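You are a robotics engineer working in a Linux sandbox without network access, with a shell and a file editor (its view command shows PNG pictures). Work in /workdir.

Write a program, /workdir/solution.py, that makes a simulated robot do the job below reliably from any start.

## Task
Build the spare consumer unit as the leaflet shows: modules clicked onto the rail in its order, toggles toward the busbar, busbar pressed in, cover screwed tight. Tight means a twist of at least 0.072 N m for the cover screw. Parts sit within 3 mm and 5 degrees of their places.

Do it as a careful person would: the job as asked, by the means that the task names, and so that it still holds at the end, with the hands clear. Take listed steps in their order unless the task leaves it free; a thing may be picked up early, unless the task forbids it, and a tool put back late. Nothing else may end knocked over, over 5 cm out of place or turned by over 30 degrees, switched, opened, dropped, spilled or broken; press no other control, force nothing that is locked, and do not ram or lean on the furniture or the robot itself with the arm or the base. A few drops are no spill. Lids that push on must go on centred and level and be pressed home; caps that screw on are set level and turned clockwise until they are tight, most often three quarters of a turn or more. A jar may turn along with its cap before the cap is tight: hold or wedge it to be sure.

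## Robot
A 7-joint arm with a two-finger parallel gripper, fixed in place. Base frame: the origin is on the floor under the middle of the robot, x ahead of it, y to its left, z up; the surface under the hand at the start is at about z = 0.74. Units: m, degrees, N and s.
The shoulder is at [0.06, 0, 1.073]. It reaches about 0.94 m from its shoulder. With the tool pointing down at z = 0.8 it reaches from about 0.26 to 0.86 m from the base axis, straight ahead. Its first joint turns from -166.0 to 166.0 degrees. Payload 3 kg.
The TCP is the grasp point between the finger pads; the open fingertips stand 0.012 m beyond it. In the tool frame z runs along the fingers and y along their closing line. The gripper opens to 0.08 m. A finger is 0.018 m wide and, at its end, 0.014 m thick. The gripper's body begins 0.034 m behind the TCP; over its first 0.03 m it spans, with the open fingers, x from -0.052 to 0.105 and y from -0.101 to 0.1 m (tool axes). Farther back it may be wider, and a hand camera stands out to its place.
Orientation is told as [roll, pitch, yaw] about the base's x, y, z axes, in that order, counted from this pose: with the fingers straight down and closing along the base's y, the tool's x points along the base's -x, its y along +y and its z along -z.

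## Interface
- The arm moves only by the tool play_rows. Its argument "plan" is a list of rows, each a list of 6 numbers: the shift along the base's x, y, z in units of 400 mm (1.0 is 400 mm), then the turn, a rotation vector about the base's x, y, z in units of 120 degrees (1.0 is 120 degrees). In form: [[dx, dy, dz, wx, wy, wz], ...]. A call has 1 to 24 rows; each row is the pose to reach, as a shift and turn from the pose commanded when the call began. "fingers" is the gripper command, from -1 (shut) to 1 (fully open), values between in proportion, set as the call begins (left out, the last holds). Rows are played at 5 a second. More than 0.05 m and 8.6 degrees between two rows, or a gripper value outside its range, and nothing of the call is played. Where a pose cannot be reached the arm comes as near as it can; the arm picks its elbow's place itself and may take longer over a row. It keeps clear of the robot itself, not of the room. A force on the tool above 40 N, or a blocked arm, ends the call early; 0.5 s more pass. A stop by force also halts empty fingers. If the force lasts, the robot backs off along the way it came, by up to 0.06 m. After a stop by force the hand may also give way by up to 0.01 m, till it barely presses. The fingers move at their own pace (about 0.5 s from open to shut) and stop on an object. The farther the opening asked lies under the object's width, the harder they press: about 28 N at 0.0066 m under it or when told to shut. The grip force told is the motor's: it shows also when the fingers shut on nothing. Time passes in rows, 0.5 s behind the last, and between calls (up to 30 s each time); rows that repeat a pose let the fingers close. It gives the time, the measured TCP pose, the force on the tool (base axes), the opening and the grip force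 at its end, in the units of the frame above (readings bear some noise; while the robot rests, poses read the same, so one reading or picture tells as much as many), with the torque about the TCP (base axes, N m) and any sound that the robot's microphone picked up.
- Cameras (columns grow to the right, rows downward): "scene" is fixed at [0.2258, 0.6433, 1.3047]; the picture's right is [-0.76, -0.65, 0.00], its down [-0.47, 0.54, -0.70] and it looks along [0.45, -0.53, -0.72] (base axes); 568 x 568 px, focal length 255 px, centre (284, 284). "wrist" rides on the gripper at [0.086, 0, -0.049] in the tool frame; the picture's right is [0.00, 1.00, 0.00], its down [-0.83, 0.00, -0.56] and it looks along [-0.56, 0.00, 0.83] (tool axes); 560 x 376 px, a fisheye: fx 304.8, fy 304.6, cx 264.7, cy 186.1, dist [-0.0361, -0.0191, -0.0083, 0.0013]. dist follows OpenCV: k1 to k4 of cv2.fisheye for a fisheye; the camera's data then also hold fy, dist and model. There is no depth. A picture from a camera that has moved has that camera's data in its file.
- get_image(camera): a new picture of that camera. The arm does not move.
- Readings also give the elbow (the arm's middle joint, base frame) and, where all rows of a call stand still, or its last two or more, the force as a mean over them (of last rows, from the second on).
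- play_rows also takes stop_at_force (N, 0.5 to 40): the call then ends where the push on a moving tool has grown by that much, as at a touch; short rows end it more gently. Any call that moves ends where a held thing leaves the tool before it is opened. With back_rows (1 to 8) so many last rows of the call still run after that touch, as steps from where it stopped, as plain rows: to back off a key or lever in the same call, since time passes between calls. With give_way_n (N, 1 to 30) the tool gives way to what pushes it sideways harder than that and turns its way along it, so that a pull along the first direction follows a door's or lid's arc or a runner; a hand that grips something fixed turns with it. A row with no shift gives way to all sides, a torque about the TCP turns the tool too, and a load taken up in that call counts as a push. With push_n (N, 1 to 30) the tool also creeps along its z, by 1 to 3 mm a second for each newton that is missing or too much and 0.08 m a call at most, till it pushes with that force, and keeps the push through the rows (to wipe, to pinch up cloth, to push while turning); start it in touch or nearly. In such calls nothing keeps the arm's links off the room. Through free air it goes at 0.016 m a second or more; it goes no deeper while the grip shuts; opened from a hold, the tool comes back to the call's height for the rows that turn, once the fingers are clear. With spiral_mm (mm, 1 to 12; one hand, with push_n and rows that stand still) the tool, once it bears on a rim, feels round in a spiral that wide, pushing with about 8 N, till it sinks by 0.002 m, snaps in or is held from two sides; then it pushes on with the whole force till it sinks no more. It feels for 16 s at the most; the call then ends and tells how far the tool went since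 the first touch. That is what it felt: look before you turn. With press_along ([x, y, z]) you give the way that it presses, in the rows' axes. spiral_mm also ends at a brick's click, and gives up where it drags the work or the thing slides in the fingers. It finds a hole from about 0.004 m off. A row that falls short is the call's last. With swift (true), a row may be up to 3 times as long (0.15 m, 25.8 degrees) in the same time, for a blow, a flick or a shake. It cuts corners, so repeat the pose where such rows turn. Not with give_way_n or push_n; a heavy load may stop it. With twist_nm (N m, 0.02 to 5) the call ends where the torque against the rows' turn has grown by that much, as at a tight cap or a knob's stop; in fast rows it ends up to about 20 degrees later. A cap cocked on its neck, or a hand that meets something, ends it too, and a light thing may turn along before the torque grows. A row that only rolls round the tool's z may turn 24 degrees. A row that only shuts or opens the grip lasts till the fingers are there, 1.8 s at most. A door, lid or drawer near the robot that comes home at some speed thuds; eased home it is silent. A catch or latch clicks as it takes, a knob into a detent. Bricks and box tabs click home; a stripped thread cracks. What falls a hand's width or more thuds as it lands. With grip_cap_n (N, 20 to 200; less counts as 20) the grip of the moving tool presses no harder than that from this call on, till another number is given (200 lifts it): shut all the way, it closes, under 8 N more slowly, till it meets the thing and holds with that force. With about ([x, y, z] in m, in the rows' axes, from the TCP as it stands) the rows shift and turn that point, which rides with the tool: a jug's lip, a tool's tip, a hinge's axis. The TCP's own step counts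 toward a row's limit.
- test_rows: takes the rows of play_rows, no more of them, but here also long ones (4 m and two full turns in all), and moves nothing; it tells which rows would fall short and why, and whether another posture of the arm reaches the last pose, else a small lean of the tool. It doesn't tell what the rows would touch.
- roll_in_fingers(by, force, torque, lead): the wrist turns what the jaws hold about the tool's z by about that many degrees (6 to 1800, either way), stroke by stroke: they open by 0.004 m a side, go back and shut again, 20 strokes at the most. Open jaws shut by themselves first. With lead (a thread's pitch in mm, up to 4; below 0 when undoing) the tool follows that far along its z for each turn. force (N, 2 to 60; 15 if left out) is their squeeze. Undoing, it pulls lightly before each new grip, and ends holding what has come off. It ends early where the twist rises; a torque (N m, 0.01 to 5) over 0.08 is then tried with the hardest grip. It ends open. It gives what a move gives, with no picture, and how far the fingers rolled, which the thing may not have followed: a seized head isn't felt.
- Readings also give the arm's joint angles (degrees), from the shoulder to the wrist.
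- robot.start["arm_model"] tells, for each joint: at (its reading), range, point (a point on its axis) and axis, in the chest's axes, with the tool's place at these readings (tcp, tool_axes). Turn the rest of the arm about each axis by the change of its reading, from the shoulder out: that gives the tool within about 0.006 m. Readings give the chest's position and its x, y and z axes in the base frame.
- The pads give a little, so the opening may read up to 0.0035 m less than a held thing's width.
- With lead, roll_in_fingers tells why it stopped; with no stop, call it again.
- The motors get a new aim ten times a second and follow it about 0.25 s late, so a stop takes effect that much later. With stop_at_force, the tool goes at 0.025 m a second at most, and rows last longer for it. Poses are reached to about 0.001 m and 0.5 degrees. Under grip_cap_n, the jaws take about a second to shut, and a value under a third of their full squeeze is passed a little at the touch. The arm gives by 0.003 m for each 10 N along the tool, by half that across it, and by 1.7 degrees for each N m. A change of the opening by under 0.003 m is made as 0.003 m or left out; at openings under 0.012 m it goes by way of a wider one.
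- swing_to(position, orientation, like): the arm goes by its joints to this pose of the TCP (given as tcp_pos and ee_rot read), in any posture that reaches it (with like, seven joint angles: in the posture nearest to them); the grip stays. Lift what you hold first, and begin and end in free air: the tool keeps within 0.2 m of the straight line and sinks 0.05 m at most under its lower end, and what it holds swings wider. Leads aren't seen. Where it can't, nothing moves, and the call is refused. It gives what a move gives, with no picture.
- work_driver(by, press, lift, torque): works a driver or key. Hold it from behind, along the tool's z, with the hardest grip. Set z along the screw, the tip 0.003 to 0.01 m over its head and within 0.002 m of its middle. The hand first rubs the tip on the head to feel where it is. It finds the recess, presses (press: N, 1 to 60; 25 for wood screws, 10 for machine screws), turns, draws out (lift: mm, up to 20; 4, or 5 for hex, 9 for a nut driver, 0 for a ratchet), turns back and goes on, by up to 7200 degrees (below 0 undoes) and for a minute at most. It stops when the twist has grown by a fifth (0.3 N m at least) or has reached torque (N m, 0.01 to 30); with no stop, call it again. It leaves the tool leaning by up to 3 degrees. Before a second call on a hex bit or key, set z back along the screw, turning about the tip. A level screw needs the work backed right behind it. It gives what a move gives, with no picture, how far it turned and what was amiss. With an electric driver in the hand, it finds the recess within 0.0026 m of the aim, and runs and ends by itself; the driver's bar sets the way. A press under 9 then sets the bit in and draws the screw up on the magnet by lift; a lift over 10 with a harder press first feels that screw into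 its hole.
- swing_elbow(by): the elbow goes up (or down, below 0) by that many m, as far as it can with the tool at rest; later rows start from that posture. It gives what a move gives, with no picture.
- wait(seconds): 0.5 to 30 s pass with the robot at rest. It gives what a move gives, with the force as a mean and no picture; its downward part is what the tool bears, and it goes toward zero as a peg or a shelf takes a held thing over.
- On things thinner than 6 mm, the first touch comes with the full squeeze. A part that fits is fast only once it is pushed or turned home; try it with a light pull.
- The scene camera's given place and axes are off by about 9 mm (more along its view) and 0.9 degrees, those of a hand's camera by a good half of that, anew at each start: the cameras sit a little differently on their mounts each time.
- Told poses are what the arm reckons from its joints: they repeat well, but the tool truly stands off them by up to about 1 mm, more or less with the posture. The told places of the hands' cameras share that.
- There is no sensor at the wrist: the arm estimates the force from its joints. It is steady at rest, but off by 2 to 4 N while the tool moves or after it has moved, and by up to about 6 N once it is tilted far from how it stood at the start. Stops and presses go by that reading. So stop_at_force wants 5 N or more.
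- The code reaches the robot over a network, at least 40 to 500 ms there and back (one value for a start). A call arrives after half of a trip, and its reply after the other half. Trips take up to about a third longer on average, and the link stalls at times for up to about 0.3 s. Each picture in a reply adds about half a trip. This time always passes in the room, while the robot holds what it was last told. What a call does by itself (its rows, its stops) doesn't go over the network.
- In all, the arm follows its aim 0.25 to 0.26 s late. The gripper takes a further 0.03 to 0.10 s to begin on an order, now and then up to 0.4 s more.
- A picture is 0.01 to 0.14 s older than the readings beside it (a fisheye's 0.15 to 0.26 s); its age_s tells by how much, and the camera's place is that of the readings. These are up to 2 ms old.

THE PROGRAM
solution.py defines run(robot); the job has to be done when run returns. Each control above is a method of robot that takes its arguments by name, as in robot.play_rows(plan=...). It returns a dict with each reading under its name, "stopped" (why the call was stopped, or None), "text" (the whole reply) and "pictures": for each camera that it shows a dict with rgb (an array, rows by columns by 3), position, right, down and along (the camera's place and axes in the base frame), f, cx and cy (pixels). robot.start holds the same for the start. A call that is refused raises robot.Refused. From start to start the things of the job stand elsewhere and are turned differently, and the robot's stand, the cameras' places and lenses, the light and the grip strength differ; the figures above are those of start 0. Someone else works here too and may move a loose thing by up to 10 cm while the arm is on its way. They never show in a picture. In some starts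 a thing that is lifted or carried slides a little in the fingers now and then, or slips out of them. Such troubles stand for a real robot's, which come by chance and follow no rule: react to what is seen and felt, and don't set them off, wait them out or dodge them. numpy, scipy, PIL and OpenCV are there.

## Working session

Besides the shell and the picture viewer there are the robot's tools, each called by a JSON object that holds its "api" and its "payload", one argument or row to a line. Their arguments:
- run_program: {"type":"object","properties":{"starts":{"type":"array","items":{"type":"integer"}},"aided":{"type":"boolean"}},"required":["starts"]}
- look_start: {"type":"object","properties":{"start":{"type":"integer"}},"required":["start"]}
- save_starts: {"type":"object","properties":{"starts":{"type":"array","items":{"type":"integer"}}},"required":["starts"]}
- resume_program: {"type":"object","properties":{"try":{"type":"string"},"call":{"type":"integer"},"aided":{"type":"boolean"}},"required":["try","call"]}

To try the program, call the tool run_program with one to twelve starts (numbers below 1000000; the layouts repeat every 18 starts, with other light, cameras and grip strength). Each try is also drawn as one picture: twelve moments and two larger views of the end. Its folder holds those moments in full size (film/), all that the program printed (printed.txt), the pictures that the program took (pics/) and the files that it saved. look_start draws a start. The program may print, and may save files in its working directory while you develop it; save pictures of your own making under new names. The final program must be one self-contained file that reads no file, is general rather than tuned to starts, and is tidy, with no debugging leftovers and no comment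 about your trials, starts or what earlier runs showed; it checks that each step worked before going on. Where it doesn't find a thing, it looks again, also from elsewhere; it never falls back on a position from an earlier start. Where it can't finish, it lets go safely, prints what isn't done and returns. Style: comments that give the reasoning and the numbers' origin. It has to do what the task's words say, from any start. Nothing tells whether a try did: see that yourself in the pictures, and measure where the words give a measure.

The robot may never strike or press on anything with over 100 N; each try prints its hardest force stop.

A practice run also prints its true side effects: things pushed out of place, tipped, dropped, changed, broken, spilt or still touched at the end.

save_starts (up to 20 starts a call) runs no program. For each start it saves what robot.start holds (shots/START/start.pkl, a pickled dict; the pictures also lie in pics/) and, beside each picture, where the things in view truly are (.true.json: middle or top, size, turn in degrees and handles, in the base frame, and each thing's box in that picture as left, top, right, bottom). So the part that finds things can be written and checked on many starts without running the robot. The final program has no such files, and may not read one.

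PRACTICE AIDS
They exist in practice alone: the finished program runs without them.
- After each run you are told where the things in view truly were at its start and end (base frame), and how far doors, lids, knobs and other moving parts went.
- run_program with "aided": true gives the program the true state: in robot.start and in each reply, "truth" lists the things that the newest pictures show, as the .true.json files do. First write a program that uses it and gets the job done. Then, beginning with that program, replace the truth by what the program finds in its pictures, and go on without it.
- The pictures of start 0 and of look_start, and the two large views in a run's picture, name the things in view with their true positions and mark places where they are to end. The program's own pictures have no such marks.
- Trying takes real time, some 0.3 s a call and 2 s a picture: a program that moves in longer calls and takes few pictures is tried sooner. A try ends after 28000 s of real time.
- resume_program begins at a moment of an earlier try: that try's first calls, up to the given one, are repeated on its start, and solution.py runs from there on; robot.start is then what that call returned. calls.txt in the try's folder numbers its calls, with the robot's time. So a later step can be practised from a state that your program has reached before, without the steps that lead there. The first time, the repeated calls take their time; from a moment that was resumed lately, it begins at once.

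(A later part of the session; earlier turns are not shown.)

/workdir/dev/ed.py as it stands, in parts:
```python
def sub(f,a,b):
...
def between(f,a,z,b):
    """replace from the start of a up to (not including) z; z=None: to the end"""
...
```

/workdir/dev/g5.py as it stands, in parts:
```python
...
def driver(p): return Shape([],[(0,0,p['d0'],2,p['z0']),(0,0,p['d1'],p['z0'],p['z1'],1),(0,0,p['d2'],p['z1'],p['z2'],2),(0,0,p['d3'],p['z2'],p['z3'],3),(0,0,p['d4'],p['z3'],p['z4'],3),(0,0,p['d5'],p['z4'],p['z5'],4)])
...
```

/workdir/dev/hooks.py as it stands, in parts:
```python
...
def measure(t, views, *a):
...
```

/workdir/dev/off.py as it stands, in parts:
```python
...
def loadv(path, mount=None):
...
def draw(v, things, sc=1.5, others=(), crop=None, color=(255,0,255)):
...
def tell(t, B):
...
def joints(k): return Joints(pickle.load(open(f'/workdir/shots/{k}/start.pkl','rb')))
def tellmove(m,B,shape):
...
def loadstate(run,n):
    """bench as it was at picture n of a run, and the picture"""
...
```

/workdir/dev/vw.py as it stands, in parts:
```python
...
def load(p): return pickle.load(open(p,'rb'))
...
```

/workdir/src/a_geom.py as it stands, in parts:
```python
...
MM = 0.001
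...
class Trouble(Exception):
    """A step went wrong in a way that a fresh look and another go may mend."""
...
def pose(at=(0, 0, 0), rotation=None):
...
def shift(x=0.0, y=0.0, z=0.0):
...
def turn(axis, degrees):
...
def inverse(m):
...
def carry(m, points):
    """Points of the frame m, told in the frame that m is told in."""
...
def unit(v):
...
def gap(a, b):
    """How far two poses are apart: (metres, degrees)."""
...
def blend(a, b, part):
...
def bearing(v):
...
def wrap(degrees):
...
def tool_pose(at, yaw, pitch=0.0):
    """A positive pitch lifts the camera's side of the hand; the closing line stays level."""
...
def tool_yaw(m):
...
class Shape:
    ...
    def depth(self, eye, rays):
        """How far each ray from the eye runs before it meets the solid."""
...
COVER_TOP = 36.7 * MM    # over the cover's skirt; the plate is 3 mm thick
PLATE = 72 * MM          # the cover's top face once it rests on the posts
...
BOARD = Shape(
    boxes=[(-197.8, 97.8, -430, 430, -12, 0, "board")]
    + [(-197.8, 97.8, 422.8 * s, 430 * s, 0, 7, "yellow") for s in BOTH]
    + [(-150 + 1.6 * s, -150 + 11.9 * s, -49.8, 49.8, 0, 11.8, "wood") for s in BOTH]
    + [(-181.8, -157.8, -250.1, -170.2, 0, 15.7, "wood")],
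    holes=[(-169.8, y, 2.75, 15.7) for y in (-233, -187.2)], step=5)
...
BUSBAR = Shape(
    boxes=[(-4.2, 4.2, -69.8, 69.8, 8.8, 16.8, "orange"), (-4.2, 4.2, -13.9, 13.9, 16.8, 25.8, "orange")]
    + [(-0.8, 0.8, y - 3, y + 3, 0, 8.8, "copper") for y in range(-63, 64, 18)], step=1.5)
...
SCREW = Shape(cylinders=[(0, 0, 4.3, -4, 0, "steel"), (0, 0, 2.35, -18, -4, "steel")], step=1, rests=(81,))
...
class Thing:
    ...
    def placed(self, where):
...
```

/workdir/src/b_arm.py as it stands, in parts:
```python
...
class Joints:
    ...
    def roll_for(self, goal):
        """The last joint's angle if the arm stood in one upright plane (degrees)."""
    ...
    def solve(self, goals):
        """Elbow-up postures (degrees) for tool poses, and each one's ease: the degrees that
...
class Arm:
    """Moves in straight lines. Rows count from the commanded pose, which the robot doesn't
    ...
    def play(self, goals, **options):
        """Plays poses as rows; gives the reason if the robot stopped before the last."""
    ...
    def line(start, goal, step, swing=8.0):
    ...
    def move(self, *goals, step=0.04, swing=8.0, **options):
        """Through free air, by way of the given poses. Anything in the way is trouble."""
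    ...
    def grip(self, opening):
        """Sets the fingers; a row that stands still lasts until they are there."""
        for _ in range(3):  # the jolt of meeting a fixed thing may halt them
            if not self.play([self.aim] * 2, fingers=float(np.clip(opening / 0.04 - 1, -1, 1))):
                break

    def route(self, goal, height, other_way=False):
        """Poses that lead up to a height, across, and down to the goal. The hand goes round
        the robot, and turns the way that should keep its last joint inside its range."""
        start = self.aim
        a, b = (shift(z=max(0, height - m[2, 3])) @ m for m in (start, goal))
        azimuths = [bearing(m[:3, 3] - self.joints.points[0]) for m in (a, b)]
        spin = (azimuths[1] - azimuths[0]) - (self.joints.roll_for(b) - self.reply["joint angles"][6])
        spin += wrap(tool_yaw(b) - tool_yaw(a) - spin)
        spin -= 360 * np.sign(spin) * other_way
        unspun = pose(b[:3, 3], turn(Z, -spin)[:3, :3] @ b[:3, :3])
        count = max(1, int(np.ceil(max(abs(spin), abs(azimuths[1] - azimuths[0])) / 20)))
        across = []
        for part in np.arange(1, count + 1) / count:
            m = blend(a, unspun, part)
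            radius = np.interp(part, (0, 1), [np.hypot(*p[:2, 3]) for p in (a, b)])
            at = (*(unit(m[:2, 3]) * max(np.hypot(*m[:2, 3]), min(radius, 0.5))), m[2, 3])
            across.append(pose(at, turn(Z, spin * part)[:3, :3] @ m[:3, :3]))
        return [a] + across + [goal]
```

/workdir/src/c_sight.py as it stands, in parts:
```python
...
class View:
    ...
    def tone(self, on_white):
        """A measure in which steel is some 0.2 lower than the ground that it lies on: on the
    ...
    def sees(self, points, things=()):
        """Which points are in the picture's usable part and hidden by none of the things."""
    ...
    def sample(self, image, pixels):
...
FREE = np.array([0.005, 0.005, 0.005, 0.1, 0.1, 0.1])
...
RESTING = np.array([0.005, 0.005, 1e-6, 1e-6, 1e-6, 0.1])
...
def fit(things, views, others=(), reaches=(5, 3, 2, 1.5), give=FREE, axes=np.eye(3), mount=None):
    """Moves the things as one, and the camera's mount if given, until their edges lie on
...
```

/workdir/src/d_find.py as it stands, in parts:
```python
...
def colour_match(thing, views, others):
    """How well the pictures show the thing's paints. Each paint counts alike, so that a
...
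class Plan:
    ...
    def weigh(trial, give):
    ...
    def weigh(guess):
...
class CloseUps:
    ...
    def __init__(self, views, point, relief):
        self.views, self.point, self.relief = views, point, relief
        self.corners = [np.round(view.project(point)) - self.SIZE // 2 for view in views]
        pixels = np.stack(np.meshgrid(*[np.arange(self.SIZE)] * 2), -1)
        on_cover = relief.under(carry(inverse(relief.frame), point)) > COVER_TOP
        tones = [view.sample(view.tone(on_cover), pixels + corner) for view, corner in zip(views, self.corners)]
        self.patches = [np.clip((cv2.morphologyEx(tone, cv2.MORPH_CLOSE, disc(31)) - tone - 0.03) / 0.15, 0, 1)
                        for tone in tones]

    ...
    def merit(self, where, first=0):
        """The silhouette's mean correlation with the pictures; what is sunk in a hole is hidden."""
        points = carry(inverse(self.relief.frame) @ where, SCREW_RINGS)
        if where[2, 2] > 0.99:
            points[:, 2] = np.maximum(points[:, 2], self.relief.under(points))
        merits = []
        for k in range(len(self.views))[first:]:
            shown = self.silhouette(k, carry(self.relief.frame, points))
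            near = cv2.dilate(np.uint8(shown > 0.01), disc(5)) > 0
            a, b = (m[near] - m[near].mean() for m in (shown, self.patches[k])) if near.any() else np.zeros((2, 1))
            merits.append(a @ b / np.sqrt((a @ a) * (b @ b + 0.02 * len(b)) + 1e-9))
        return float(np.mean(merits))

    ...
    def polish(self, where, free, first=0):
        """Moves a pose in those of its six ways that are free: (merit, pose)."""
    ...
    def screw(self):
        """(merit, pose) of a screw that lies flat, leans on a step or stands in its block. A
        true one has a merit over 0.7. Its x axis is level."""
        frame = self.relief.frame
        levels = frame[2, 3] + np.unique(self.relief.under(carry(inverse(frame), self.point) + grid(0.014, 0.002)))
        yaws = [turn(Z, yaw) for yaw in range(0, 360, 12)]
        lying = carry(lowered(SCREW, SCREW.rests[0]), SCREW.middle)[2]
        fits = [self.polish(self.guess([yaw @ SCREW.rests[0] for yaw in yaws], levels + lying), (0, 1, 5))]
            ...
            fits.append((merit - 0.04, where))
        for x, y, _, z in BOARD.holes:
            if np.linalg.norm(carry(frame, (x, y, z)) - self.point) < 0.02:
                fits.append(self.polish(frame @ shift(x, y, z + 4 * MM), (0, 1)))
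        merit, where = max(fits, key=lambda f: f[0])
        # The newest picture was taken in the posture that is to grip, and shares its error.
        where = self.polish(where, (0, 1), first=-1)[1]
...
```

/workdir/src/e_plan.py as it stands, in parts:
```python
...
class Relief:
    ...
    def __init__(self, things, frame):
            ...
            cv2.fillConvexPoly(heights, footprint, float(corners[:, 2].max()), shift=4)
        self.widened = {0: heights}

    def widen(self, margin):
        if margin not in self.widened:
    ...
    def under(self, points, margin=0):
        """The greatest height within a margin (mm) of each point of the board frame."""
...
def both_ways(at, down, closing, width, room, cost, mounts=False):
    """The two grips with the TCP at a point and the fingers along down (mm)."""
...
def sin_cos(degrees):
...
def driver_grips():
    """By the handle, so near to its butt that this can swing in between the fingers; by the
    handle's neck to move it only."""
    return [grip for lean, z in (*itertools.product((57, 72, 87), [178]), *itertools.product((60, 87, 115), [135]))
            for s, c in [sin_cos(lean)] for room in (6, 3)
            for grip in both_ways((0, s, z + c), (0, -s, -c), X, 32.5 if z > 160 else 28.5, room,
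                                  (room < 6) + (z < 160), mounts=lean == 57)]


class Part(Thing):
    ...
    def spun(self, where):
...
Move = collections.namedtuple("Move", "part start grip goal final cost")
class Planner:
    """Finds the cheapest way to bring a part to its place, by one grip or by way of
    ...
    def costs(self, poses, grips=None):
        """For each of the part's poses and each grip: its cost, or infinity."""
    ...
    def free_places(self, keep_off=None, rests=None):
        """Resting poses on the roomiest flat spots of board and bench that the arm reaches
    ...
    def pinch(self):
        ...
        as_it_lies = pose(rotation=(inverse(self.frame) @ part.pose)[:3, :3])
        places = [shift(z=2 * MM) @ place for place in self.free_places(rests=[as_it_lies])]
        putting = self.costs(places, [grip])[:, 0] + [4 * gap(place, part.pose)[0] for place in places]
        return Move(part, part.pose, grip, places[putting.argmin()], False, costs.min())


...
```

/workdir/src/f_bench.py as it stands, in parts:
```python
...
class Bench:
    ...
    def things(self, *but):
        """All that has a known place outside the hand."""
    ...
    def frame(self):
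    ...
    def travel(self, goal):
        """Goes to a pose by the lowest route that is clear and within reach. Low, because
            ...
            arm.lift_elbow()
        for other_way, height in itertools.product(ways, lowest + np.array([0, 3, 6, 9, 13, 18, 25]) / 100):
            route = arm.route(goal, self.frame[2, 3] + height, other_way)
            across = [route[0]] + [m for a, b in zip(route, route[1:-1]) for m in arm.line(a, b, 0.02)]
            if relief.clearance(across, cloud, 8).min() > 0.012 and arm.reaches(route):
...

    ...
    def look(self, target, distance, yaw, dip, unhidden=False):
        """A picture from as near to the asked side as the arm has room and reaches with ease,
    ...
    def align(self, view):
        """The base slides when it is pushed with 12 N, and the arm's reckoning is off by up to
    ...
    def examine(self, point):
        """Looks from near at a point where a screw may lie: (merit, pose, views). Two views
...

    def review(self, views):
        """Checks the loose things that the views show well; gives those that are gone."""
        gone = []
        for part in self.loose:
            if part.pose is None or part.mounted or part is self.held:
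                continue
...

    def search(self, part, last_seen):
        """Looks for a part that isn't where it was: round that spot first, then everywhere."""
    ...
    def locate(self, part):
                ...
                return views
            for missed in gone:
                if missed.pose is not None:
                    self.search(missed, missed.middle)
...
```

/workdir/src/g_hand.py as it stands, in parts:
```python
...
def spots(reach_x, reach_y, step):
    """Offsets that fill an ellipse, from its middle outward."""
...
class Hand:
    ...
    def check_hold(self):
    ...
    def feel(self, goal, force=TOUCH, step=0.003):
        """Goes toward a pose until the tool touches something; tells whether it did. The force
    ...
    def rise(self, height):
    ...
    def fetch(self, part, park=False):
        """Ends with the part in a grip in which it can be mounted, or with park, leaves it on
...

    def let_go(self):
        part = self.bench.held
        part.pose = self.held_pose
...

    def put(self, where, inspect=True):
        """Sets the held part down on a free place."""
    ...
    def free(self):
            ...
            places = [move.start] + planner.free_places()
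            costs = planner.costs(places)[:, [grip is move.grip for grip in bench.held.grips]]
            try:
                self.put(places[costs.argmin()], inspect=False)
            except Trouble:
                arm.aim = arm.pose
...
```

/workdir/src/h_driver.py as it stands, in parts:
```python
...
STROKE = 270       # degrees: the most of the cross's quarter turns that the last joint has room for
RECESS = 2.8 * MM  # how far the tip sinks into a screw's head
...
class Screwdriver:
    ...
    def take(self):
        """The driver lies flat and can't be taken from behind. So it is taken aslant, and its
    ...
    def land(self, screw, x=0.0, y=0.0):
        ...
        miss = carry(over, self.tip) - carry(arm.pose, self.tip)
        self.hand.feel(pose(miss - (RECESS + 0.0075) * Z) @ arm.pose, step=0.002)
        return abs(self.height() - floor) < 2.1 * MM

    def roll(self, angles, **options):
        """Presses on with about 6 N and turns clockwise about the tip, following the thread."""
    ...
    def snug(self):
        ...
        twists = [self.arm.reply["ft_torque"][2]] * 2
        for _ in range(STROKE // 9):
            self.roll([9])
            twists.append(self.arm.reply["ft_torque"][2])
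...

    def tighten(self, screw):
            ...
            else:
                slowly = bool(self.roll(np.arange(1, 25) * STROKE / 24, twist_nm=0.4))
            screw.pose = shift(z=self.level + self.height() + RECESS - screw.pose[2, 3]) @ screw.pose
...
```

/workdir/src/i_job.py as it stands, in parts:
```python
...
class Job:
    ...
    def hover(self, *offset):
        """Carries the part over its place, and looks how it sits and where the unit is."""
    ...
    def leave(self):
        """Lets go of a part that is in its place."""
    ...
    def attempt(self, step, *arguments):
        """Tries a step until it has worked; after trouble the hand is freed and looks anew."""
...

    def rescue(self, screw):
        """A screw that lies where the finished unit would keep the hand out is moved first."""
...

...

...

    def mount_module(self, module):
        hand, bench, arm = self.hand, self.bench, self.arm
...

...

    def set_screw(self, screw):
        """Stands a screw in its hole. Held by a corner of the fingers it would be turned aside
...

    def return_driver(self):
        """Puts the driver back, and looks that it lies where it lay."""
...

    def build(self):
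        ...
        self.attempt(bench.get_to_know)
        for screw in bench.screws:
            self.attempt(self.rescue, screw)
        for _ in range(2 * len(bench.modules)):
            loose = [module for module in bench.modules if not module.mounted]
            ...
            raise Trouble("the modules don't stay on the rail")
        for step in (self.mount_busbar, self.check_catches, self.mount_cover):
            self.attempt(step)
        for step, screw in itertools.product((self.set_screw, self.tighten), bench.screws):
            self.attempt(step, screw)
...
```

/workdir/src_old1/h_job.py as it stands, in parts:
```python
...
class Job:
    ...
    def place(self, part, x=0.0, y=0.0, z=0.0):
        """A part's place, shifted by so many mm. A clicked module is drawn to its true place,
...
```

```bash
cd /workdir; grep "  test" runs/033_start26/log.txt | head -1; grep "  test" runs/033_start35/log.txt | head -1; grep -h "  test" runs/0[23]*/log.txt runs/01[0-9]*/log.txt | sed 's/.*(row [0-9]*: //; s/; short.*//' | sort | uniq -c | sort -rn | head; grep -c "no clear way" runs/0[123]*/log.txt | grep -v ":0"; ./lg 033_start26 715 2000 "sighting|  measure|  screw |find |tip|feel|lowered|inspect|test" | head -30; python3 -c "
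import pickle; s=pickle.load(open('shots/8/start.pkl','rb')); print(s['arm_model'])"
```

```text
[706s v101]     test (69.6,-398.6,65.9) y-90 p50 would fall short: row 5, 6, 7, 8, 9, 10 (row 5: the arm is stretched; short by 0.001 m and 6.0 degrees; another posture of the arm reaches the last pose) [28.0, 47.0, 4.0, 85.0, -12.0, 50.0, -63.0]
[310s v45]     test (-10.0,-240.3,47.7) y-90 p30 would fall short: row 11, 12, 13, 14 (row 11: the arm is stretched; short by 0.005 m and 6.0 degrees; another posture of the arm reaches the last pose) [39.0, 38.0, -12.0, 121.0, -60.0, -16.0, -131.0]
    761 the arm is stretched
    160 joint 2, 7 at its end (1 is at the shoulder)
     72 joint 7 at its end (1 is at the shoulder)
runs/012_start11/log.txt:4
runs/012_start13/log.txt:6
runs/012_start3/log.txt:5
runs/012_start6/log.txt:5
runs/033_start26/log.txt:106
runs/033_start35/log.txt:2
[715s v101] travel TROUBLE the arm has no clear way there
[715s v101] take False w 0.0168
[715s v101] move screw (69.7,-388.2,3.7) yaw-0.4 (69.6,-398.6,15.9) y-90 p50 -> (0.9,113.3,76.0) yaw-180.0 (0.9,102.9,88.2) y90 p-31 w8 cost 49.4 FINAL
[718s v101] travel TROUBLE the arm has no clear way there
[718s v101] take False w 0.0168
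[718s v101] move screw (69.7,-388.2,3.7) yaw-0.4 (69.6,-398.6,15.9) y-90 p50 -> (0.9,113.3,76.0) yaw-180.0 (0.9,102.9,88.2) y90 p-31 w8 cost 61.4 FINAL
[722s v101] travel TROUBLE the arm has no clear way there
[722s v101] take False w 0.0168
[722s v101] set_screw TROUBLE the screw can't be brought into a good grip
[725s v101] freed
[735s v104] move screw (69.4,-388.2,3.7) yaw-1.1 (69.2,-398.6,15.9) y-91 p50 -> (0.9,113.3,76.0) yaw-180.0 (0.9,102.9,88.2) y90 p-31 w8 cost 77.4 FINAL
[738s v104] travel TROUBLE the arm has no clear way there
[738s v104] take False w 0.0168
[738s v104] move screw (69.4,-388.2,3.7) yaw-1.1 (69.2,-398.6,15.9) y-91 p50 -> (0.9,113.3,76.0) yaw-180.0 (0.9,102.9,88.2) y90 p-31 w8 cost 89.4 FINAL
[740s v104] travel TROUBLE the arm has no clear way there
[740s v104] take False w 0.0168
[740s v104] move screw (69.4,-388.2,3.7) yaw-1.1 (69.2,-398.6,15.9) y-91 p50 -> (0.9,113.3,76.0) yaw-180.0 (0.9,102.9,88.2) y90 p-31 w8 cost 101.4 FINAL
[744s v104] travel TROUBLE the arm has no clear way there
[744s v104] take False w 0.0168
[744s v104] move screw (69.4,-388.2,3.7) yaw-1.1 (69.2,-398.6,15.9) y-91 p50 -> (0.9,113.3,76.0) yaw-180.0 (0.9,102.9,88.2) y90 p-31 w8 cost 113.4 FINAL
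[747s v104] travel TROUBLE the arm has no clear way there
[747s v104] take False w 0.0168
[747s v104] move screw (69.4,-388.2,3.7) yaw-1.1 (69.2,-398.6,15.9) y-91 p50 -> (0.9,113.3,76.0) yaw-180.0 (0.9,102.9,88.2) y90 p-31 w8 cost 125.4 FINAL
[750s v104] travel TROUBLE the arm has no clear way there
[750s v104] take False w 0.0168
[750s v104] move screw (69.4,-388.2,3.7) yaw-1.1 (69.2,-398.6,15.9) y-91 p50 -> (0.9,113.3,76.0) yaw-180.0 (0.9,102.9,88.2) y90 p-31 w8 cost 137.4 FINAL
[753s v104] travel TROUBLE the arm has no clear way there
[753s v104] take False w 0.0168
[753s v104] move screw (69.4,-388.2,3.7) yaw-1.1 (69.2,-398.6,15.9) y-91 p50 -> (0.9,113.3,76.0) yaw-180.0 (0.9,102.9,88.2) y90 p-31 w8 cost 149.4 FINAL
[756s v104] travel TROUBLE the arm has no clear way there
{'at': [40.53, -20.17, 0.51, 135.89, 0.2, 64.3, 40.9], 'range': [[-164.0, 164.0], [-99.0, 99.0], [-164.0, 164.0], [6.0, 174.0], [-164.0, 164.0], [-33.0, 179.0], [-209.0, 119.0]], 'point': [[0.06, 0.0, 0.0], [0.06, 0.0, 0.0], [-0.0228, -0.0708, 0.2966], [0.0356, -0.0199, 0.3251], [0.3238, 0.2304, 0.2327], [0.3238, 0.2304, 0.2327], [0.3903, 0.288, 0.1257]], 'axis': [[0.0, 0.0, 1.0], [-0.6499, 0.76, 0.0], [-0.2621, -0.2241, 0.9387], [-0.6562, 0.7546, -0.003], [0.6807, 0.5901, -0.434], [-0.655, 0.7556, 0.0001], [-0.0004, -0.0002, -1.0]], 'slides': [False, False, False, False, False, False, False], 'tcp': [0.3902, 0.2879, 0.0257], 'tool_axes': [[-1.0, -0.0004, 0.0004], [-0.0004, 1.0, -0.0002], [-0.0004, -0.0002, -1.0]]}
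```

```bash
cd /workdir; sed -n 50,90p dev/off.py; cat > dev/k1.py <<'E'
from off import *
b,v=loadstate('033_start26',101)
J=b.arm.joints
goal=b.frame@tool_pose(np.array([69.6,-398.6,65.9])*MM,-90,50)
print(goal[:3,3], goal[:3,2])
for m in Arm.line(v.tool,goal,0.03):
    q,e=J.solve([m]); print(m[:3,3].round(3), q.round(0), e.round(0))
goal=b.frame@tool_pose(np.array([69.6,-398.6,15.9])*MM,-90,50)
print(J.solve([goal]))
E
OMP_NUM_THREADS=1 ./o k1.py
```

```text
    def __init__(s,k=0):
        s.robot=type('R',(),{})(); s.robot.start=pickle.load(open(f'/workdir/shots/{k}/start.pkl','rb'))
        s.joints=Joints(s.robot.start); s.pose=s.aim=read_pose(s.robot.start); s.opening=.08; s.reply=s.robot.start
def loadstate(run,n):
    """bench as it was at picture n of a run, and the picture"""
    k=int(run.split('start')[1])%18
    d=pickle.load(open(f'/workdir/runs/{run}/v{n:03d}.pkl','rb'))
    b=Bench(FakeArm(k)); b.mount.error=d['mount']; b.mount.white=d['white']; b.base.pose=d['base']; b.board.pose=d.get('board',d['base']); b.leaflet.pose=d['leaflet']
    for t,(nm,p,m) in zip(b.loose+b.screws,d['things']): t.pose,t.mounted=p,m
    b.in_hand=d['in_hand']; b.arm.pose=b.arm.aim=d['tool']; b.arm.opening=d['opening']
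    if d['held'] is not None: b.held=(b.loose+b.screws)[d['held']]
    return b,loadv(f'/workdir/runs/{run}/v{n:03d}.pkl',b.mount)
[0.68206247 0.33159934 0.81891512] [-0.54138383  0.5419664  -0.64278765]
[0.674 0.352 0.822] [[ 31.  49.  -0.  81.  -6.  56. -60.]] [49.]
[0.674 0.351 0.822] [[ 31.  51.  -0.  76.  -5.  62. -54.]] [44.]
[0.675 0.349 0.822] [[ 30.  54.  -0.  71.  -3.  68. -48.]] [39.]
[0.675 0.348 0.822] [[ 30.  57.  -0.  65.  -1.  74. -43.]] [33.]
[0.676 0.347 0.821] [[ 29.  60.   0.  59.   1.  80. -37.]] [27.]
[0.676 0.346 0.821] [[ 28.  64.   0.  52.   3.  86. -31.]] [20.]
[0.677 0.345 0.821] [[ 28.  68.   0.  44.   6.  92. -25.]] [12.]
[0.677 0.344 0.821] [[ 26.  75.   0.  32.   8. 100. -18.]] [-1.]
[0.678 0.343 0.821] [[ 25.  79.   0.  32.  11. 105. -11.]] [-1.]
[0.678 0.342 0.82 ] [[ 24.  81.   0.  32.  14. 108.  -3.]] [-1.]
[0.678 0.341 0.82 ] [[ 23.  82.   0.  32.  18. 110.   4.]] [-1.]
[0.679 0.339 0.82 ] [[ 22.  83.   1.  32.  21. 110.  11.]] [-1.]
[0.679 0.338 0.82 ] [[ 21.  83.   1.  32.  24. 110.  18.]] [-1.]
[0.68  0.337 0.82 ] [[ 20.  83.   1.  32.  28. 109.  25.]] [-1.]
[0.68  0.336 0.82 ] [[ 19.  82.   1.  32.  31. 106.  31.]] [-1.]
[0.681 0.335 0.819] [[ 18.  79.   0.  32.  34. 103.  36.]] [-1.]
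[0.681 0.334 0.819] [[18. 73.  0. 42. 36. 97. 40.]] [10.]
[0.682 0.333 0.819] [[17. 68.  0. 50. 39. 92. 44.]] [18.]
[0.682 0.332 0.819] [[17. 65.  0. 57. 42. 88. 48.]] [25.]
(array([[16.68567023, 71.91960673,  0.42302062, 51.86379497, 42.23259324,
        86.58089895, 47.38725603]]), array([19.86379497]))
```

```bash
cd /workdir; sed -n 120,216p src/d_find.py; grep "measure busbar" runs/033_start29/log.txt | head -8
```

```text
            found.append((merit[k, i, j], self.frame @ pose(self.cells[i, j]) @ turn(Z, yaws[k]) @ rest))
            near = np.linalg.norm(self.cells - self.cells[i, j], axis=2) < 0.6 * shape.radius
            merit[(np.abs(wrap(yaws - yaws[k])) <= 40)[:, None, None] & near] = -1
        return found


def soak(thing, views, others):
    """Moves a thing until its faces lie within the patches of their paints. That is
    coarser than fitting edges, but draws it in from much further off."""
    probes = np.diag([0.0005] * 3 + [0.01] * 3)
    for _ in range(2):
        parts = []
        for view in views:
            points, paints = view.faces(thing, others)
            parts += [(view, view.distances(paint), carry(inverse(thing.pose), points[paints == paint][::3]))
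                      for paint in set(paints) & set(view.paints)]
        if not parts:
            return

        def misses(step):
            where = nudged(thing.pose, step, thing.middle)
            return np.concatenate([v.sample(far, v.project(carry(where, p))) for v, far, p in parts])

        for _ in range(6):
            miss = misses(np.zeros(6))
            slope = np.stack([misses(p) - misses(-p) for p in probes], 1) / 2
            weighted = slope.T / (1 + miss / 3)
            step = np.linalg.solve(weighted @ slope + 0.05 * np.eye(6), -weighted @ miss)
            thing.pose = nudged(thing.pose, 1.5 * probes @ step, thing.middle)


def measure(thing, views, others, frame):
    """Fits a thing that is about in place. It is taken to lie flat on the ground unless
    another pose fits clearly better. Gives a merit: 0.3 to 0.8 for a true fit."""
    views = best_views(thing, views, others, 5)
    reaches = (6, 4, 3, 2, 1.5)
    if thing.shape.round:
        thing.pose = unrolled(thing.pose)
    local = inverse(frame) @ thing.pose
    spot = pose((*carry(local, thing.shape.middle)[:2], ground_under(thing.middle, frame)))

    def weigh(trial, give):
        share = fit([trial], views, others, reaches, give)
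        points = carry(trial.pose, trial.shape.skin)
        sunk = carry(inverse(frame), points)[:, 2] - ground_under(points, frame) < -3 * MM
        return share * colour_match(trial, views, others) * (sunk.mean() < 0.02)

    merit = weigh(thing, FREE)
    for rotation in thing.shape.rests:
        spin = local[:3, :3] @ rotation[:3, :3].T
        if spin[2, 2] > 0.94:
            flat = thing.placed(frame @ spot @ turn(Z, bearing(spin[:, 0])) @ lowered(thing.shape, rotation))
            flat_merit = weigh(flat, RESTING)
            points = carry(flat.pose, flat.shape.skin)
            nothing_to_lean_on = np.ptp(ground_under(points, frame)) == 0 and all(
                o.shape.distance(carry(inverse(o.pose), points[points[:, 2] > points[:, 2].min() + 2 * MM])).min() > 1.5 * MM
                for o in others if np.linalg.norm(o.middle - flat.middle) < o.shape.radius + flat.shape.radius)
            if flat_merit > (0.6 if nothing_to_lean_on else 0.9) * merit:
                thing.pose, merit = flat.pose, flat_merit
    return merit


def overlap(thing, others):
    """Whether a thing would reach more than about 3 mm into any of the others."""
    def enters(a, b):
        core = a.shape.skin[::3] - 2 * MM * a.shape.normals[::3]
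        return b.shape.distance(carry(inverse(b.pose) @ a.pose, core)).min() < -1.5 * MM

    return any(np.linalg.norm(o.middle - thing.middle) < o.shape.radius + thing.shape.radius
               and (enters(thing, o) or enters(o, thing)) for o in others)


def find(thing, plan, others):
    """The best fit of a thing among a plan's guesses: (merit, pose)."""
    taken = Relief(others, plan.frame).under(plan.cells) > 20 * MM
    guesses = [g for rotation in thing.shape.rests
               for g in plan.guesses(thing.shape, lowered(thing.shape, rotation), taken, 8)]
    guesses = [thing.placed(where) for _, where in sorted(guesses, key=lambda g: -g[0])]
    raised = [o for o in others if o.shape is not BOARD]
    guesses = list(itertools.islice((g for g in guesses if not overlap(g, raised)), 6))
    fits = [(0.0, None)]

    def weigh(guess):
        merit = measure(guess, plan.views, others, plan.frame)
        fits.append((merit * (not overlap(guess, others)), guess.pose))

    for guess in guesses:
        guess = guess.placed(guess.pose)
        slide(guess, best_views(guess, plan.views, others, 4), others, grid(0.008, 0.001))
        weigh(guess)
    if max(merit for merit, _ in fits) < 0.4:  # it may lean on something
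        for guess, roll in itertools.product(guesses[:3], (0, -45, 45, -90, 90)):
            length = guess.pose[:3, np.argmax(thing.shape.high - thing.shape.low)]
            guess = guess.placed(nudged(guess.pose, np.r_[0, 0, 0, np.radians(roll) * length], guess.middle))
            soak(guess, best_views(guess, plan.views, others, 5), others)
            weigh(guess)
    return max(fits, key=lambda f: f[0])
[196s v31]   measure busbar 1 0.0 (-206.9,-111.1,-8.4) up[-0.96, 0.26, 0.12] yaw-58.0
[216s v36]   measure busbar 1 0.0 (-206.3,-114.4,-14.5) up[-0.94, 0.32, 0.14] yaw-57.3
[236s v41]   measure busbar 1 0.0 (-206.2,-113.9,-13.6) up[-0.94, 0.31, 0.14] yaw-57.4
[257s v46]   measure busbar 1 0.0 (-206.6,-113.7,-13.3) up[-0.94, 0.32, 0.14] yaw-57.4
[276s v51]   measure busbar 1 0.0 (-206.4,-113.8,-13.1) up[-0.94, 0.31, 0.14] yaw-57.5
[296s v56]   measure busbar 1 0.0 (-206.2,-114.8,-15.2) up[-0.93, 0.35, 0.14] yaw-57.0
[317s v61]   measure busbar 1 0.0 (-206.4,-114.4,-14.7) up[-0.93, 0.34, 0.14] yaw-57.1
[336s v66]   measure busbar 1 0.0 (-206.1,-115.2,-15.9) up[-0.93, 0.34, 0.14] yaw-57.1
```

```bash
cd /workdir; cat > dev/k2.py <<'E'
from off import *
ims=[]
for n in (31,33,114):
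    b,v=loadstate('033_start29',36); v=loadv(f'/workdir/runs/033_start29/v{n:03d}.pkl',b.mount)
    ims.append(draw(v,[b.busbar],3,crop=50))
    t=b.busbar.placed(b.busbar.pose); o=b.things(b.busbar)
    print(n, v.sees(carry(t.pose,BUSBAR.skin),o).mean(), fit([t],[v],o,(4,3,2,1.5),RESTING), colour_match(t,[v],o), tell(t,b.frame))
    t=b.busbar.placed(b.busbar.pose); print(measure(t,[v],o,b.frame), tell(t,b.frame))
H=max(i.shape[0] for i in ims)
cv2.imwrite('/workdir/pics/a.png',np.hstack([np.pad(i,((0,H-i.shape[0]),(0,0),(0,0))) for i in ims])[:,:,::-1])
E
OMP_NUM_THREADS=1 ./o k2.py
```

```text
31 1.0 0.630057803468208 0.933458149433136 (-207.9,-103.8,2.5) up[-0.99, 0.13, -0.11] yaw-59
0.0 (-206.3,-114.4,-15.0) up[-0.93, 0.33, 0.14] yaw-57
33 1.0 0.8637316561844863 0.9768807291984558 (-208.5,-103.6,2.5) up[-0.99, 0.13, -0.11] yaw-59
0.8090960149001698 (-208.4,-103.6,2.1) up[-0.99, 0.12, -0.1] yaw-59
114 0.49411764705882355 0.5949820788530465 0.9380228519439697 (-207.8,-104.2,2.5) up[-0.99, 0.13, -0.11] yaw-60
0.6405841233043059 (-206.9,-105.1,1.4) up[-0.96, 0.15, -0.23] yaw-59
```

View /workdir/pics/a.png

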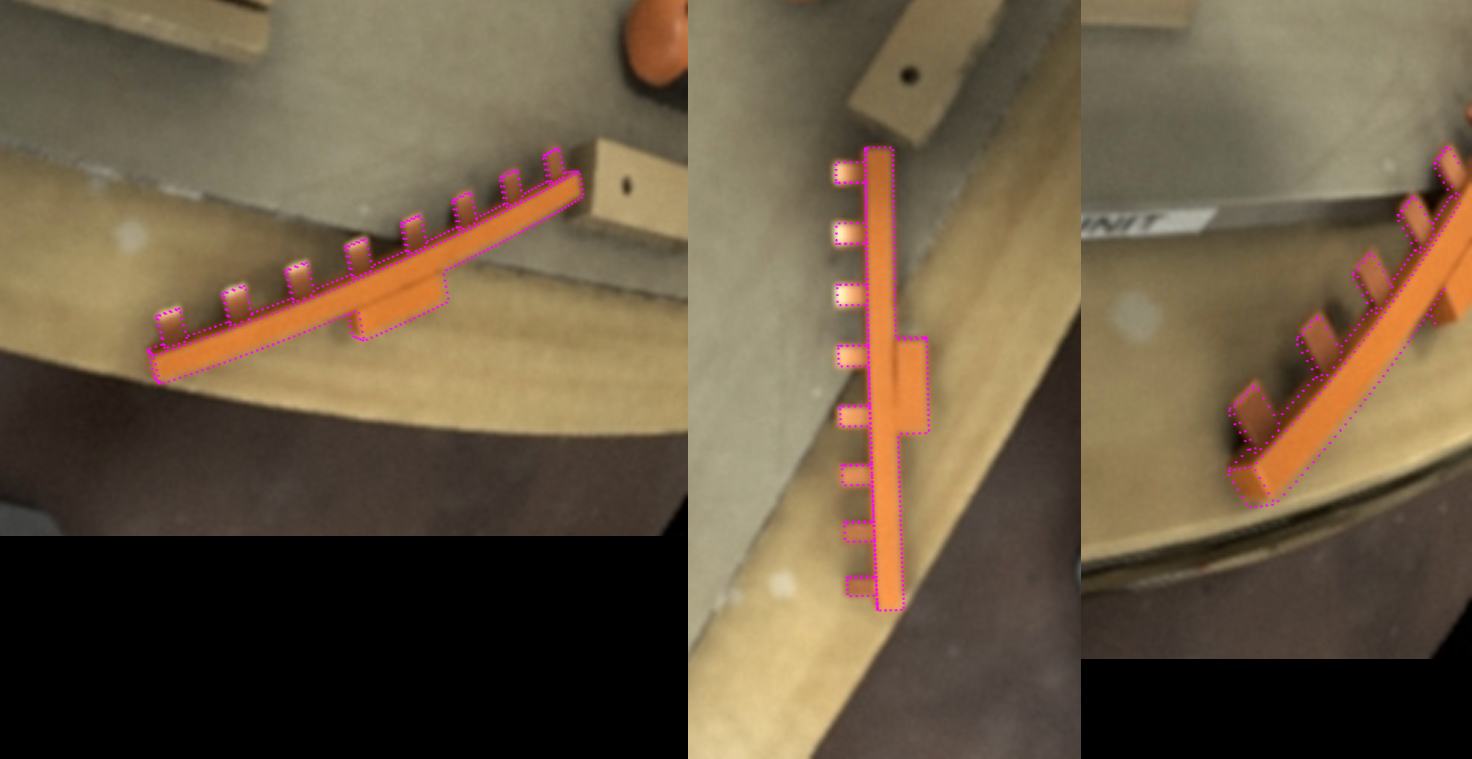

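```bash
cd /workdir; cat > /tmp/e1.py <<'E'
from ed import *
# measure with one view
sub('src/d_find.py', "    merit = weigh(thing, FREE)\n", "    merit = weigh(thing, FREE if len(views) > 1 else RESTING)  # one view doesn't tell the distance\n")
# review loop
sub('src/f_bench.py', '''    def review(self, views):
        """Checks the loose things that the views show well; gives those that are gone."""
        gone = []
        for part in self.loose:
            if part.pose is None or part.mounted or part is self.held:''', '''    def review(self, views, but=()):
        """Checks the loose things that the views show well; gives those that are gone."""
        gone = []
        for part in self.loose:
            if part.pose is None or part.mounted or part is self.held or part in but:''')
sub('src/f_bench.py', '''        for _ in range(3):
            if part.pose is None:
                self.search(part, self.at())
            views = [self.look(part.middle, 0.23, bearing(part.middle), 72)]
            gone = self.review(views)
''', '''        sought = []
        for _ in range(4):
            if part.pose is None:
                self.search(part, self.at())
            views = [self.look(part.middle, 0.23, bearing(part.middle), 72)]
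            gone = self.review(views, sought)
''')
sub('src/f_bench.py', '''            for missed in gone:
                if missed.pose is not None:''', '''            sought += gone
            for missed in gone:
                if missed.pose is not None:''')
# detour
between('src/b_arm.py', "    def route(self, goal, height, other_way=False):", "        return [a] + across + [goal]\n", '''    def route(self, goal, height, other_way=False, drawn_in=False):
        """Poses that lead up to a height, across, and down to the goal. The hand goes round
        the robot, and turns the way that should keep its last joint inside its range. Far out,
        a leaning hand can't turn; drawn in, it turns upright and within 0.55 m."""
        a, b = first, last = [shift(z=max(0, height - m[2, 3])) @ m for m in (self.aim, goal)]
        if drawn_in:
            a, b = (tool_pose((*(m[:2, 3] * min(1, 0.55 / np.hypot(*m[:2, 3]))), m[2, 3]), tool_yaw(m)) for m in (a, b))
        azimuths = [bearing(m[:3, 3] - self.joints.points[0]) for m in (a, b)]
        spin = (azimuths[1] - azimuths[0]) - (self.joints.roll_for(b) - self.reply["joint angles"][6])
        spin += wrap(tool_yaw(b) - tool_yaw(a) - spin)
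        spin -= 360 * np.sign(spin) * other_way
        unspun = pose(b[:3, 3], turn(Z, -spin)[:3, :3] @ b[:3, :3])
        count = max(1, int(np.ceil(max(abs(spin), abs(azimuths[1] - azimuths[0])) / 20)))
        across = []
        for part in np.arange(1, count + 1) / count:
            m = blend(a, unspun, part)
            radius = np.interp(part, (0, 1), [np.hypot(*p[:2, 3]) for p in (a, b)])
            at = (*(unit(m[:2, 3]) * max(np.hypot(*m[:2, 3]), min(radius, 0.5))), m[2, 3])
            across.append(pose(at, turn(Z, spin * part)[:3, :3] @ m[:3, :3]))
        return [first, a, *across, last, goal] if drawn_in else [first, *across, goal]
''')
E
cat dev/ed.py; sed -n 1,30p src/a_geom.py | head -40
```

```text
def sub(f,a,b):
    f='/workdir/'+f; s=open(f).read(); assert s.count(a)==1,(f,s.count(a),a); open(f,'w').write(s.replace(a,b))
def between(f,a,z,b):
    """replace from the start of a up to (not including) z; z=None: to the end"""
    f='/workdir/'+f; s=open(f).read(); assert s.count(a)==1,(f,s.count(a),a); i=s.index(a); j=len(s) if z is None else s.index(z,i+1); open(f,'w').write(s[:i]+b+s[j:])
"""Builds the spare consumer unit: nine modules, the busbar, the cover and its two screws.

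The parts are known by their shapes. The hand camera finds each one, the shape's edges are
fitted to the pictures, and every grip is planned against all the shapes found so far.

Lengths are in metres unless a table says mm. Poses are 4x4 matrices in the robot's base
frame. The "board frame" stands on the board under the middle of the unit, with x toward
the terminal strips, y to the left along the rail and z up.
"""
import collections
import functools
import itertools

import cv2
import numpy as np
from scipy.optimize import least_squares, minimize
from scipy.spatial.transform import Rotation

MM = 0.001
X, Y, Z = np.eye(3)


class Trouble(Exception):
    """A step went wrong in a way that a fresh look and another go may mend."""


class NoWay(Trouble):
    """The arm can't get to a pose; it hasn't moved."""
```

```bash
cd /workdir; python3 - <<'E'
s=open('/tmp/e1.py').read()
s=s.replace('''"        return [a] + across + [goal]\\n", ''', 'None, ').replace('''else [first, *across, goal]
\'\'\')''','''else [first, *across, goal]


\'\'\')''')
open('/tmp/e1.py','w').write(s)
E
cat >> /tmp/e1.py <<'E'
sub('src/f_bench.py', '''        for other_way, height in itertools.product(ways, lowest + np.array([0, 3, 6, 9, 13, 18, 25]) / 100):
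            route = arm.route(goal, self.frame[2, 3] + height, other_way)
''', '''        heights = self.frame[2, 3] + lowest + np.array([0, 3, 6, 9, 13, 18, 25]) / 100
        for drawn_in, other_way, height in itertools.product((False, True), ways, heights):
            route = arm.route(goal, height, other_way, drawn_in)
''')
# pinch destination
sub('src/e_plan.py', '''        places = [shift(z=2 * MM) @ place for place in self.free_places(rests=[as_it_lies])]
        putting = self.costs(places, [grip])[:, 0] + [4 * gap(place, part.pose)[0] for place in places]
        return Move(part, part.pose, grip, places[putting.argmin()], False, costs.min())
''', '''        places = np.array(self.free_places(part.middle, [as_it_lies]))
        putting = self.costs(shift(z=2 * MM) @ places, [grip])[:, 0] + np.minimum(self.costs(places).min(1), 10) \\
            + 4 * np.linalg.norm(places[:, :3, 3] - part.middle, axis=1)
        return Move(part, part.pose, grip, shift(z=2 * MM) @ places[putting.argmin()], False, 4 + costs.min())
''')
sub('src/e_plan.py', '''    """By the handle, so near to its butt that this can swing in between the fingers; by the
    handle's neck to move it only."""
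    return [grip for lean, z in (*itertools.product((57, 72, 87), [178]), *itertools.product((60, 87, 115), [135]))
            for s, c in [sin_cos(lean)] for room in (6, 3)
            for grip in both_ways((0, s, z + c), (0, -s, -c), X, 32.5 if z > 160 else 28.5, room,
                                  (room < 6) + (z < 160), mounts=lean == 57)]
''', '''    """By the handle, so near to its butt that this can swing in between the fingers; by the
    handle's neck or, at a pinch, by the shank to move it only."""
    places = ((178, 32.5, (57, 72, 87), 0), (135, 28.5, (60, 87, 115), 1), (116, 25.5, (60, 87, 115), 2),
              (92, 5.4, (87, 110), 6))
    return [grip for z, width, leans, cost in places for lean, room in itertools.product(leans, (6, 3))
            for s, c in [sin_cos(lean)] for up in [1 if width > 6 else 5]
            for grip in both_ways((0, up * s, z + up * c), (0, -s, -c), X, width, room, cost + (room < 6), lean == 57)]
''')
sub('src/e_plan.py', '''        self.widened = {0: heights}
''', '''        self.widened = {0: heights}
        self.holes = [carry(thing.pose, hole[[0, 1, 3]]) for thing in things for hole in thing.shape.holes]
''')
sub('src/g_hand.py', '''            costs = planner.costs(places)[:, [grip is move.grip for grip in bench.held.grips]]
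            try:
                self.put(places[costs.argmin()], inspect=False)
''', '''            try:
                self.put(places[planner.costs(places, [move.grip]).argmin()], inspect=False)
''')
# screw in the cover's hole
sub('src/d_find.py', '''        on_cover = relief.under(carry(inverse(relief.frame), point)) > COVER_TOP
        tones = [view.sample(view.tone(on_cover), pixels + corner) for view, corner in zip(views, self.corners)]
''', '''        self.on_cover = relief.under(carry(inverse(relief.frame), point)) > COVER_TOP
        tones = [view.sample(view.tone(self.on_cover), pixels + corner) for view, corner in zip(views, self.corners)]
''')
sub('src/d_find.py', "        if where[2, 2] > 0.99:\n", "        if where[2, 2] > 0.99 or self.on_cover:\n")
sub('src/d_find.py', '''        """(merit, pose) of a screw that lies flat, leans on a step or stands in its block. A
        true one has a merit over 0.7. Its x axis is level."""
''', '''        """(merit, pose) of a screw that lies flat, leans on a step, or stands or leans in a hole.
        A true one has a merit over 0.7. Its x axis is level."""
''')
sub('src/d_find.py', '''        for x, y, _, z in BOARD.holes:
            if np.linalg.norm(carry(frame, (x, y, z)) - self.point) < 0.02:
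                fits.append(self.polish(frame @ shift(x, y, z + 4 * MM), (0, 1)))
''', '''        for hole in self.relief.holes:
            if np.linalg.norm(hole - self.point) < 0.025:
                # In the block it hangs by its head. In the cover it may stand at any depth.
                for height in (5, 8.5, 14) if self.on_cover else (4,):
                    fits.append(self.polish(pose(hole + height * MM * Z, frame[:3, :3]), range(2 + self.on_cover)))
                if self.on_cover:
                    leaning = [pose(hole) @ yaw @ turn(X, tilt) @ shift(z=0.014) for yaw in yaws for tilt in (15, 30, 45)]
                    merit, where = self.polish(max(leaning, key=self.merit), range(6))
                    fits.append((merit - 0.04, where))
''')
# driver
sub('src/h_driver.py', '''        self.hand.feel(pose(miss - (RECESS + 0.0075) * Z) @ arm.pose, step=0.002)
        return abs(self.height() - floor) < 2.1 * MM
''', '''        touched = self.hand.feel(pose(miss - (RECESS + 0.009) * Z) @ arm.pose, step=0.002)
        return touched and abs(self.height() - floor) < 2.1 * MM
''')
sub('src/h_driver.py', "self.roll(np.arange(1, 25) * STROKE / 24, twist_nm=0.4)", "self.roll(np.linspace(0, STROKE, 24), twist_nm=0.4)")
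sub('src/h_driver.py', "self.roll([9])", "self.roll([8])")
sub('src/h_driver.py', "range(STROKE // 9)", "range(STROKE // 8)")
between('src/i_job.py', "    def rescue(self, screw):", "    def mount_module", '''    def rescue(self, screw, coming):
        """A screw that lies where the coming parts would keep the hand out is moved first."""
        hand, bench = self.hand, self.bench

        def cost(things):
            planner = Planner(self.arm.joints, screw, things, bench.frame)
            regular = planner.costs(screw.spun(screw.pose)).min()
            pinch = regular > 4 and planner.pinch()
            return min(regular, pinch.cost) if pinch else regular

        for _ in range(3):
            if screw.pose is None:
                return
            fixed = [thing for thing in bench.things() if not isinstance(thing, Part) or thing.mounted]
            now = cost(bench.things(screw))
            if cost(fixed + [part.placed(bench.base.pose @ part.place) for part in coming]) < max(4, now):
                return
            x, y, _ = carry(inverse(bench.base.pose), screw.middle)
            # Between the base and the leaflet, the hand has no room until the base makes way.
            hemmed_in = now > 7 and x > 0.075 and abs(y) < 0.23
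            if hemmed_in:
                hand.slide_base(-0.03)
            hand.fetch(screw, park=True)
            if hemmed_in:
                hand.slide_base(0)

''')
between('src/i_job.py', "    def set_screw(self, screw):", "    def return_driver", '''    def peck(self, about, reach, lift):
        """Pecks with the held screw round a spot (mm off its place) till it sinks in; gives where.
        Held by a corner of the fingers, it would be turned aside if it were dragged."""
        hand, arm, level = self.hand, self.arm, self.height()
        # The pads centre it, so it is the less sure along them.
        along = bearing(np.cross(self.tool()[:3, 1] @ self.bench.base.pose[:3, :3], Z))
        for spot in spots(*reach):
            x, y = about + carry(turn(Z, along), (*spot, 0))[:2]
            over, down = (self.tool(x, y, level + z) for z in (lift, -1.6))
            arm.play([shift(z=over[2, 3] - arm.aim[2, 3]) @ arm.aim] * 2 + [over] * 3 + [down] * 2)
            hand.check_hold()
            if self.height() < level - 0.8:
                hand.feel(self.tool(x, y, -4), step=0.002)
                if self.height() < level - 2:
                    return np.array([x, y])
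        raise Trouble("the screw doesn't find its hole")

    def insert(self, screw):
        """The cover's hole leaves a screw 0.5 mm, and the post's under it less."""
        hand, arm = self.hand, self.arm
        hand.fetch(screw)
        self.hover(0, 0, 50)
        arm.move(self.tool(7, 0, 13), step=0.02)
        hand.feel(self.tool(7, 0, 0), step=0.002)
        level = self.height()  # with its tip on the cover: 5 as planned
        if not 2.5 < level < 9:
            raise Trouble("the screw doesn't sit in the fingers as planned")
        spot = self.peck(np.zeros(2), (3.6, 1.5, 0.7), 2.5)
        if self.height() > level - 4.7:  # it stands on the post's rim, 3 mm down
            self.peck(spot, (2.1, 1.1, 0.5), 1.5)
        hand.rise(0.5 * MM)
        self.leave()

    def set_screw(self, screw):
        """Stands a screw in its hole, and looks that it does. It drops until its thread meets
        the post's, with the head's top 8.5 mm over the cover; tight, that is 4 mm."""
        bench = self.bench
        if not screw.mounted:
            self.insert(screw)
        hole = carry(bench.base.pose, (0, screw.place[1, 3], PLATE))
        merit, where, _ = bench.examine(hole + 0.005 * Z)
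        if merit > screw.least_merit and where[2, 2] > 0.99 and where[2, 3] - hole[2] < 0.011:
            screw.pose = pose(hole + np.clip(where[2, 3] - hole[2], 0.004, 0.0085) * Z)
        else:
            screw.mounted = False
            screw.pose = where
            raise Trouble("the screw doesn't stand in its hole")

    def tighten(self, screw):
        if not self.driver.in_use:
            if self.bench.driver.home is not None:  # a go that failed may have upset the screw
                self.attempt(self.set_screw, screw)
            self.driver.take()
        self.driver.tighten(screw)

''')
sub('src/i_job.py', '''        for screw in bench.screws:
            self.attempt(self.rescue, screw)
''', '''        for screw in bench.screws:
            self.attempt(self.rescue, screw, bench.modules)
''')
sub('src/i_job.py', '''        for step in (self.mount_busbar, self.check_catches, self.mount_cover):
            self.attempt(step)
''', '''        self.attempt(self.mount_busbar)
        self.attempt(self.check_catches)
        for screw in bench.screws:
            self.attempt(self.rescue, screw, [bench.cover])
        self.attempt(self.mount_cover)
''')
sub('src/g_hand.py', '''    def let_go(self):
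''', '''    def slide_base(self, x):
        """Slides the base, by the middle of its near wall, to so far from where it was found."""
        bench, arm = self.bench, self.arm
        way = bench.at(x) - bench.base.pose[:3, 3]
        tool = tool_pose(carry(bench.base.pose, (-0.0735, 0, 0.039)), bearing(bench.base.pose[:3, 0]) + 90)
        arm.grip(0.016)
        bench.travel(shift(z=0.03) @ tool)
        if self.feel(tool):
            raise Trouble("the fingers met something on their way to the base's wall")
        arm.grip(0)
        arm.play(arm.line(arm.aim, pose(way * (1, 1, 0)) @ arm.aim, 0.003) + [pose(way * (1, 1, 0)) @ arm.aim] * 2)
        arm.play([arm.pose] * 2)
        bench.base.pose = pose((arm.pose - tool)[:3, 3] * (1, 1, 0)) @ bench.base.pose
        arm.grip(0.016)
        self.rise(0.05)
        bench.align(bench.look(bench.base.middle, 0.25, bench.heading + 45, 75))

    def let_go(self):
''')
E
PYTHONPATH=dev python3 /tmp/e1.py && cat > dev/k3.py <<'E'
from off import *
for run,n,k in (('033_start20',24,None),('033_start24',24,None),('033_start26',24,None),('033_start35',24,None),('033_start18',24,None)):
    b,v=loadstate(run,n)
    for s in b.screws:
        out=[]
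        for dx in (0,-.03):
            base=b.base.placed(b.base.pose@shift(dx))
            P=Planner(b.arm.joints,s,b.things(s,b.base)+[base],b.frame); t=time.time()
            m=P.pinch(); out.append((round(P.costs(s.spun(s.pose)).min(),1), m and round(m.cost,1)))
        print(run,tell(s,b.frame),'leaf',carry(inverse(b.frame),b.leaflet.pose[:3,3]).round(3),out, tellmove(m,b.frame,SCREW),round(time.time()-t,1))
E
OMP_NUM_THREADS=1 ./o k3.py
```

```text
033_start20 (-165.4,-301.0,3.7) up[-0.0, 0.99, 0.16] yaw11 leaf [ 0.134 -0.014 -0.007] [(np.float64(0.5), np.float64(4.1)), (np.float64(0.5), np.float64(4.1))] (-165.4,-301.0,3.7) up[-0.0, 0.99, 0.16] yaw11 tool yaw 100 pitch -0 -> (-190.0,-480.0,-6.3) up[-0.0, 0.99, 0.16] yaw161 tool yaw -110 pitch 0 w19  1.9Traceback (most recent call last):
  File "/workdir/dev/k3.py", line 9, in <module>
    m=P.pinch(); out.append((round(P.costs(s.spun(s.pose)).min(),1), m and round(m.cost,1)))
  File "<string>", line 1358, in pinch
  File "<string>", line 55, in carry
TypeError: 'NoneType' object is not subscriptable
```

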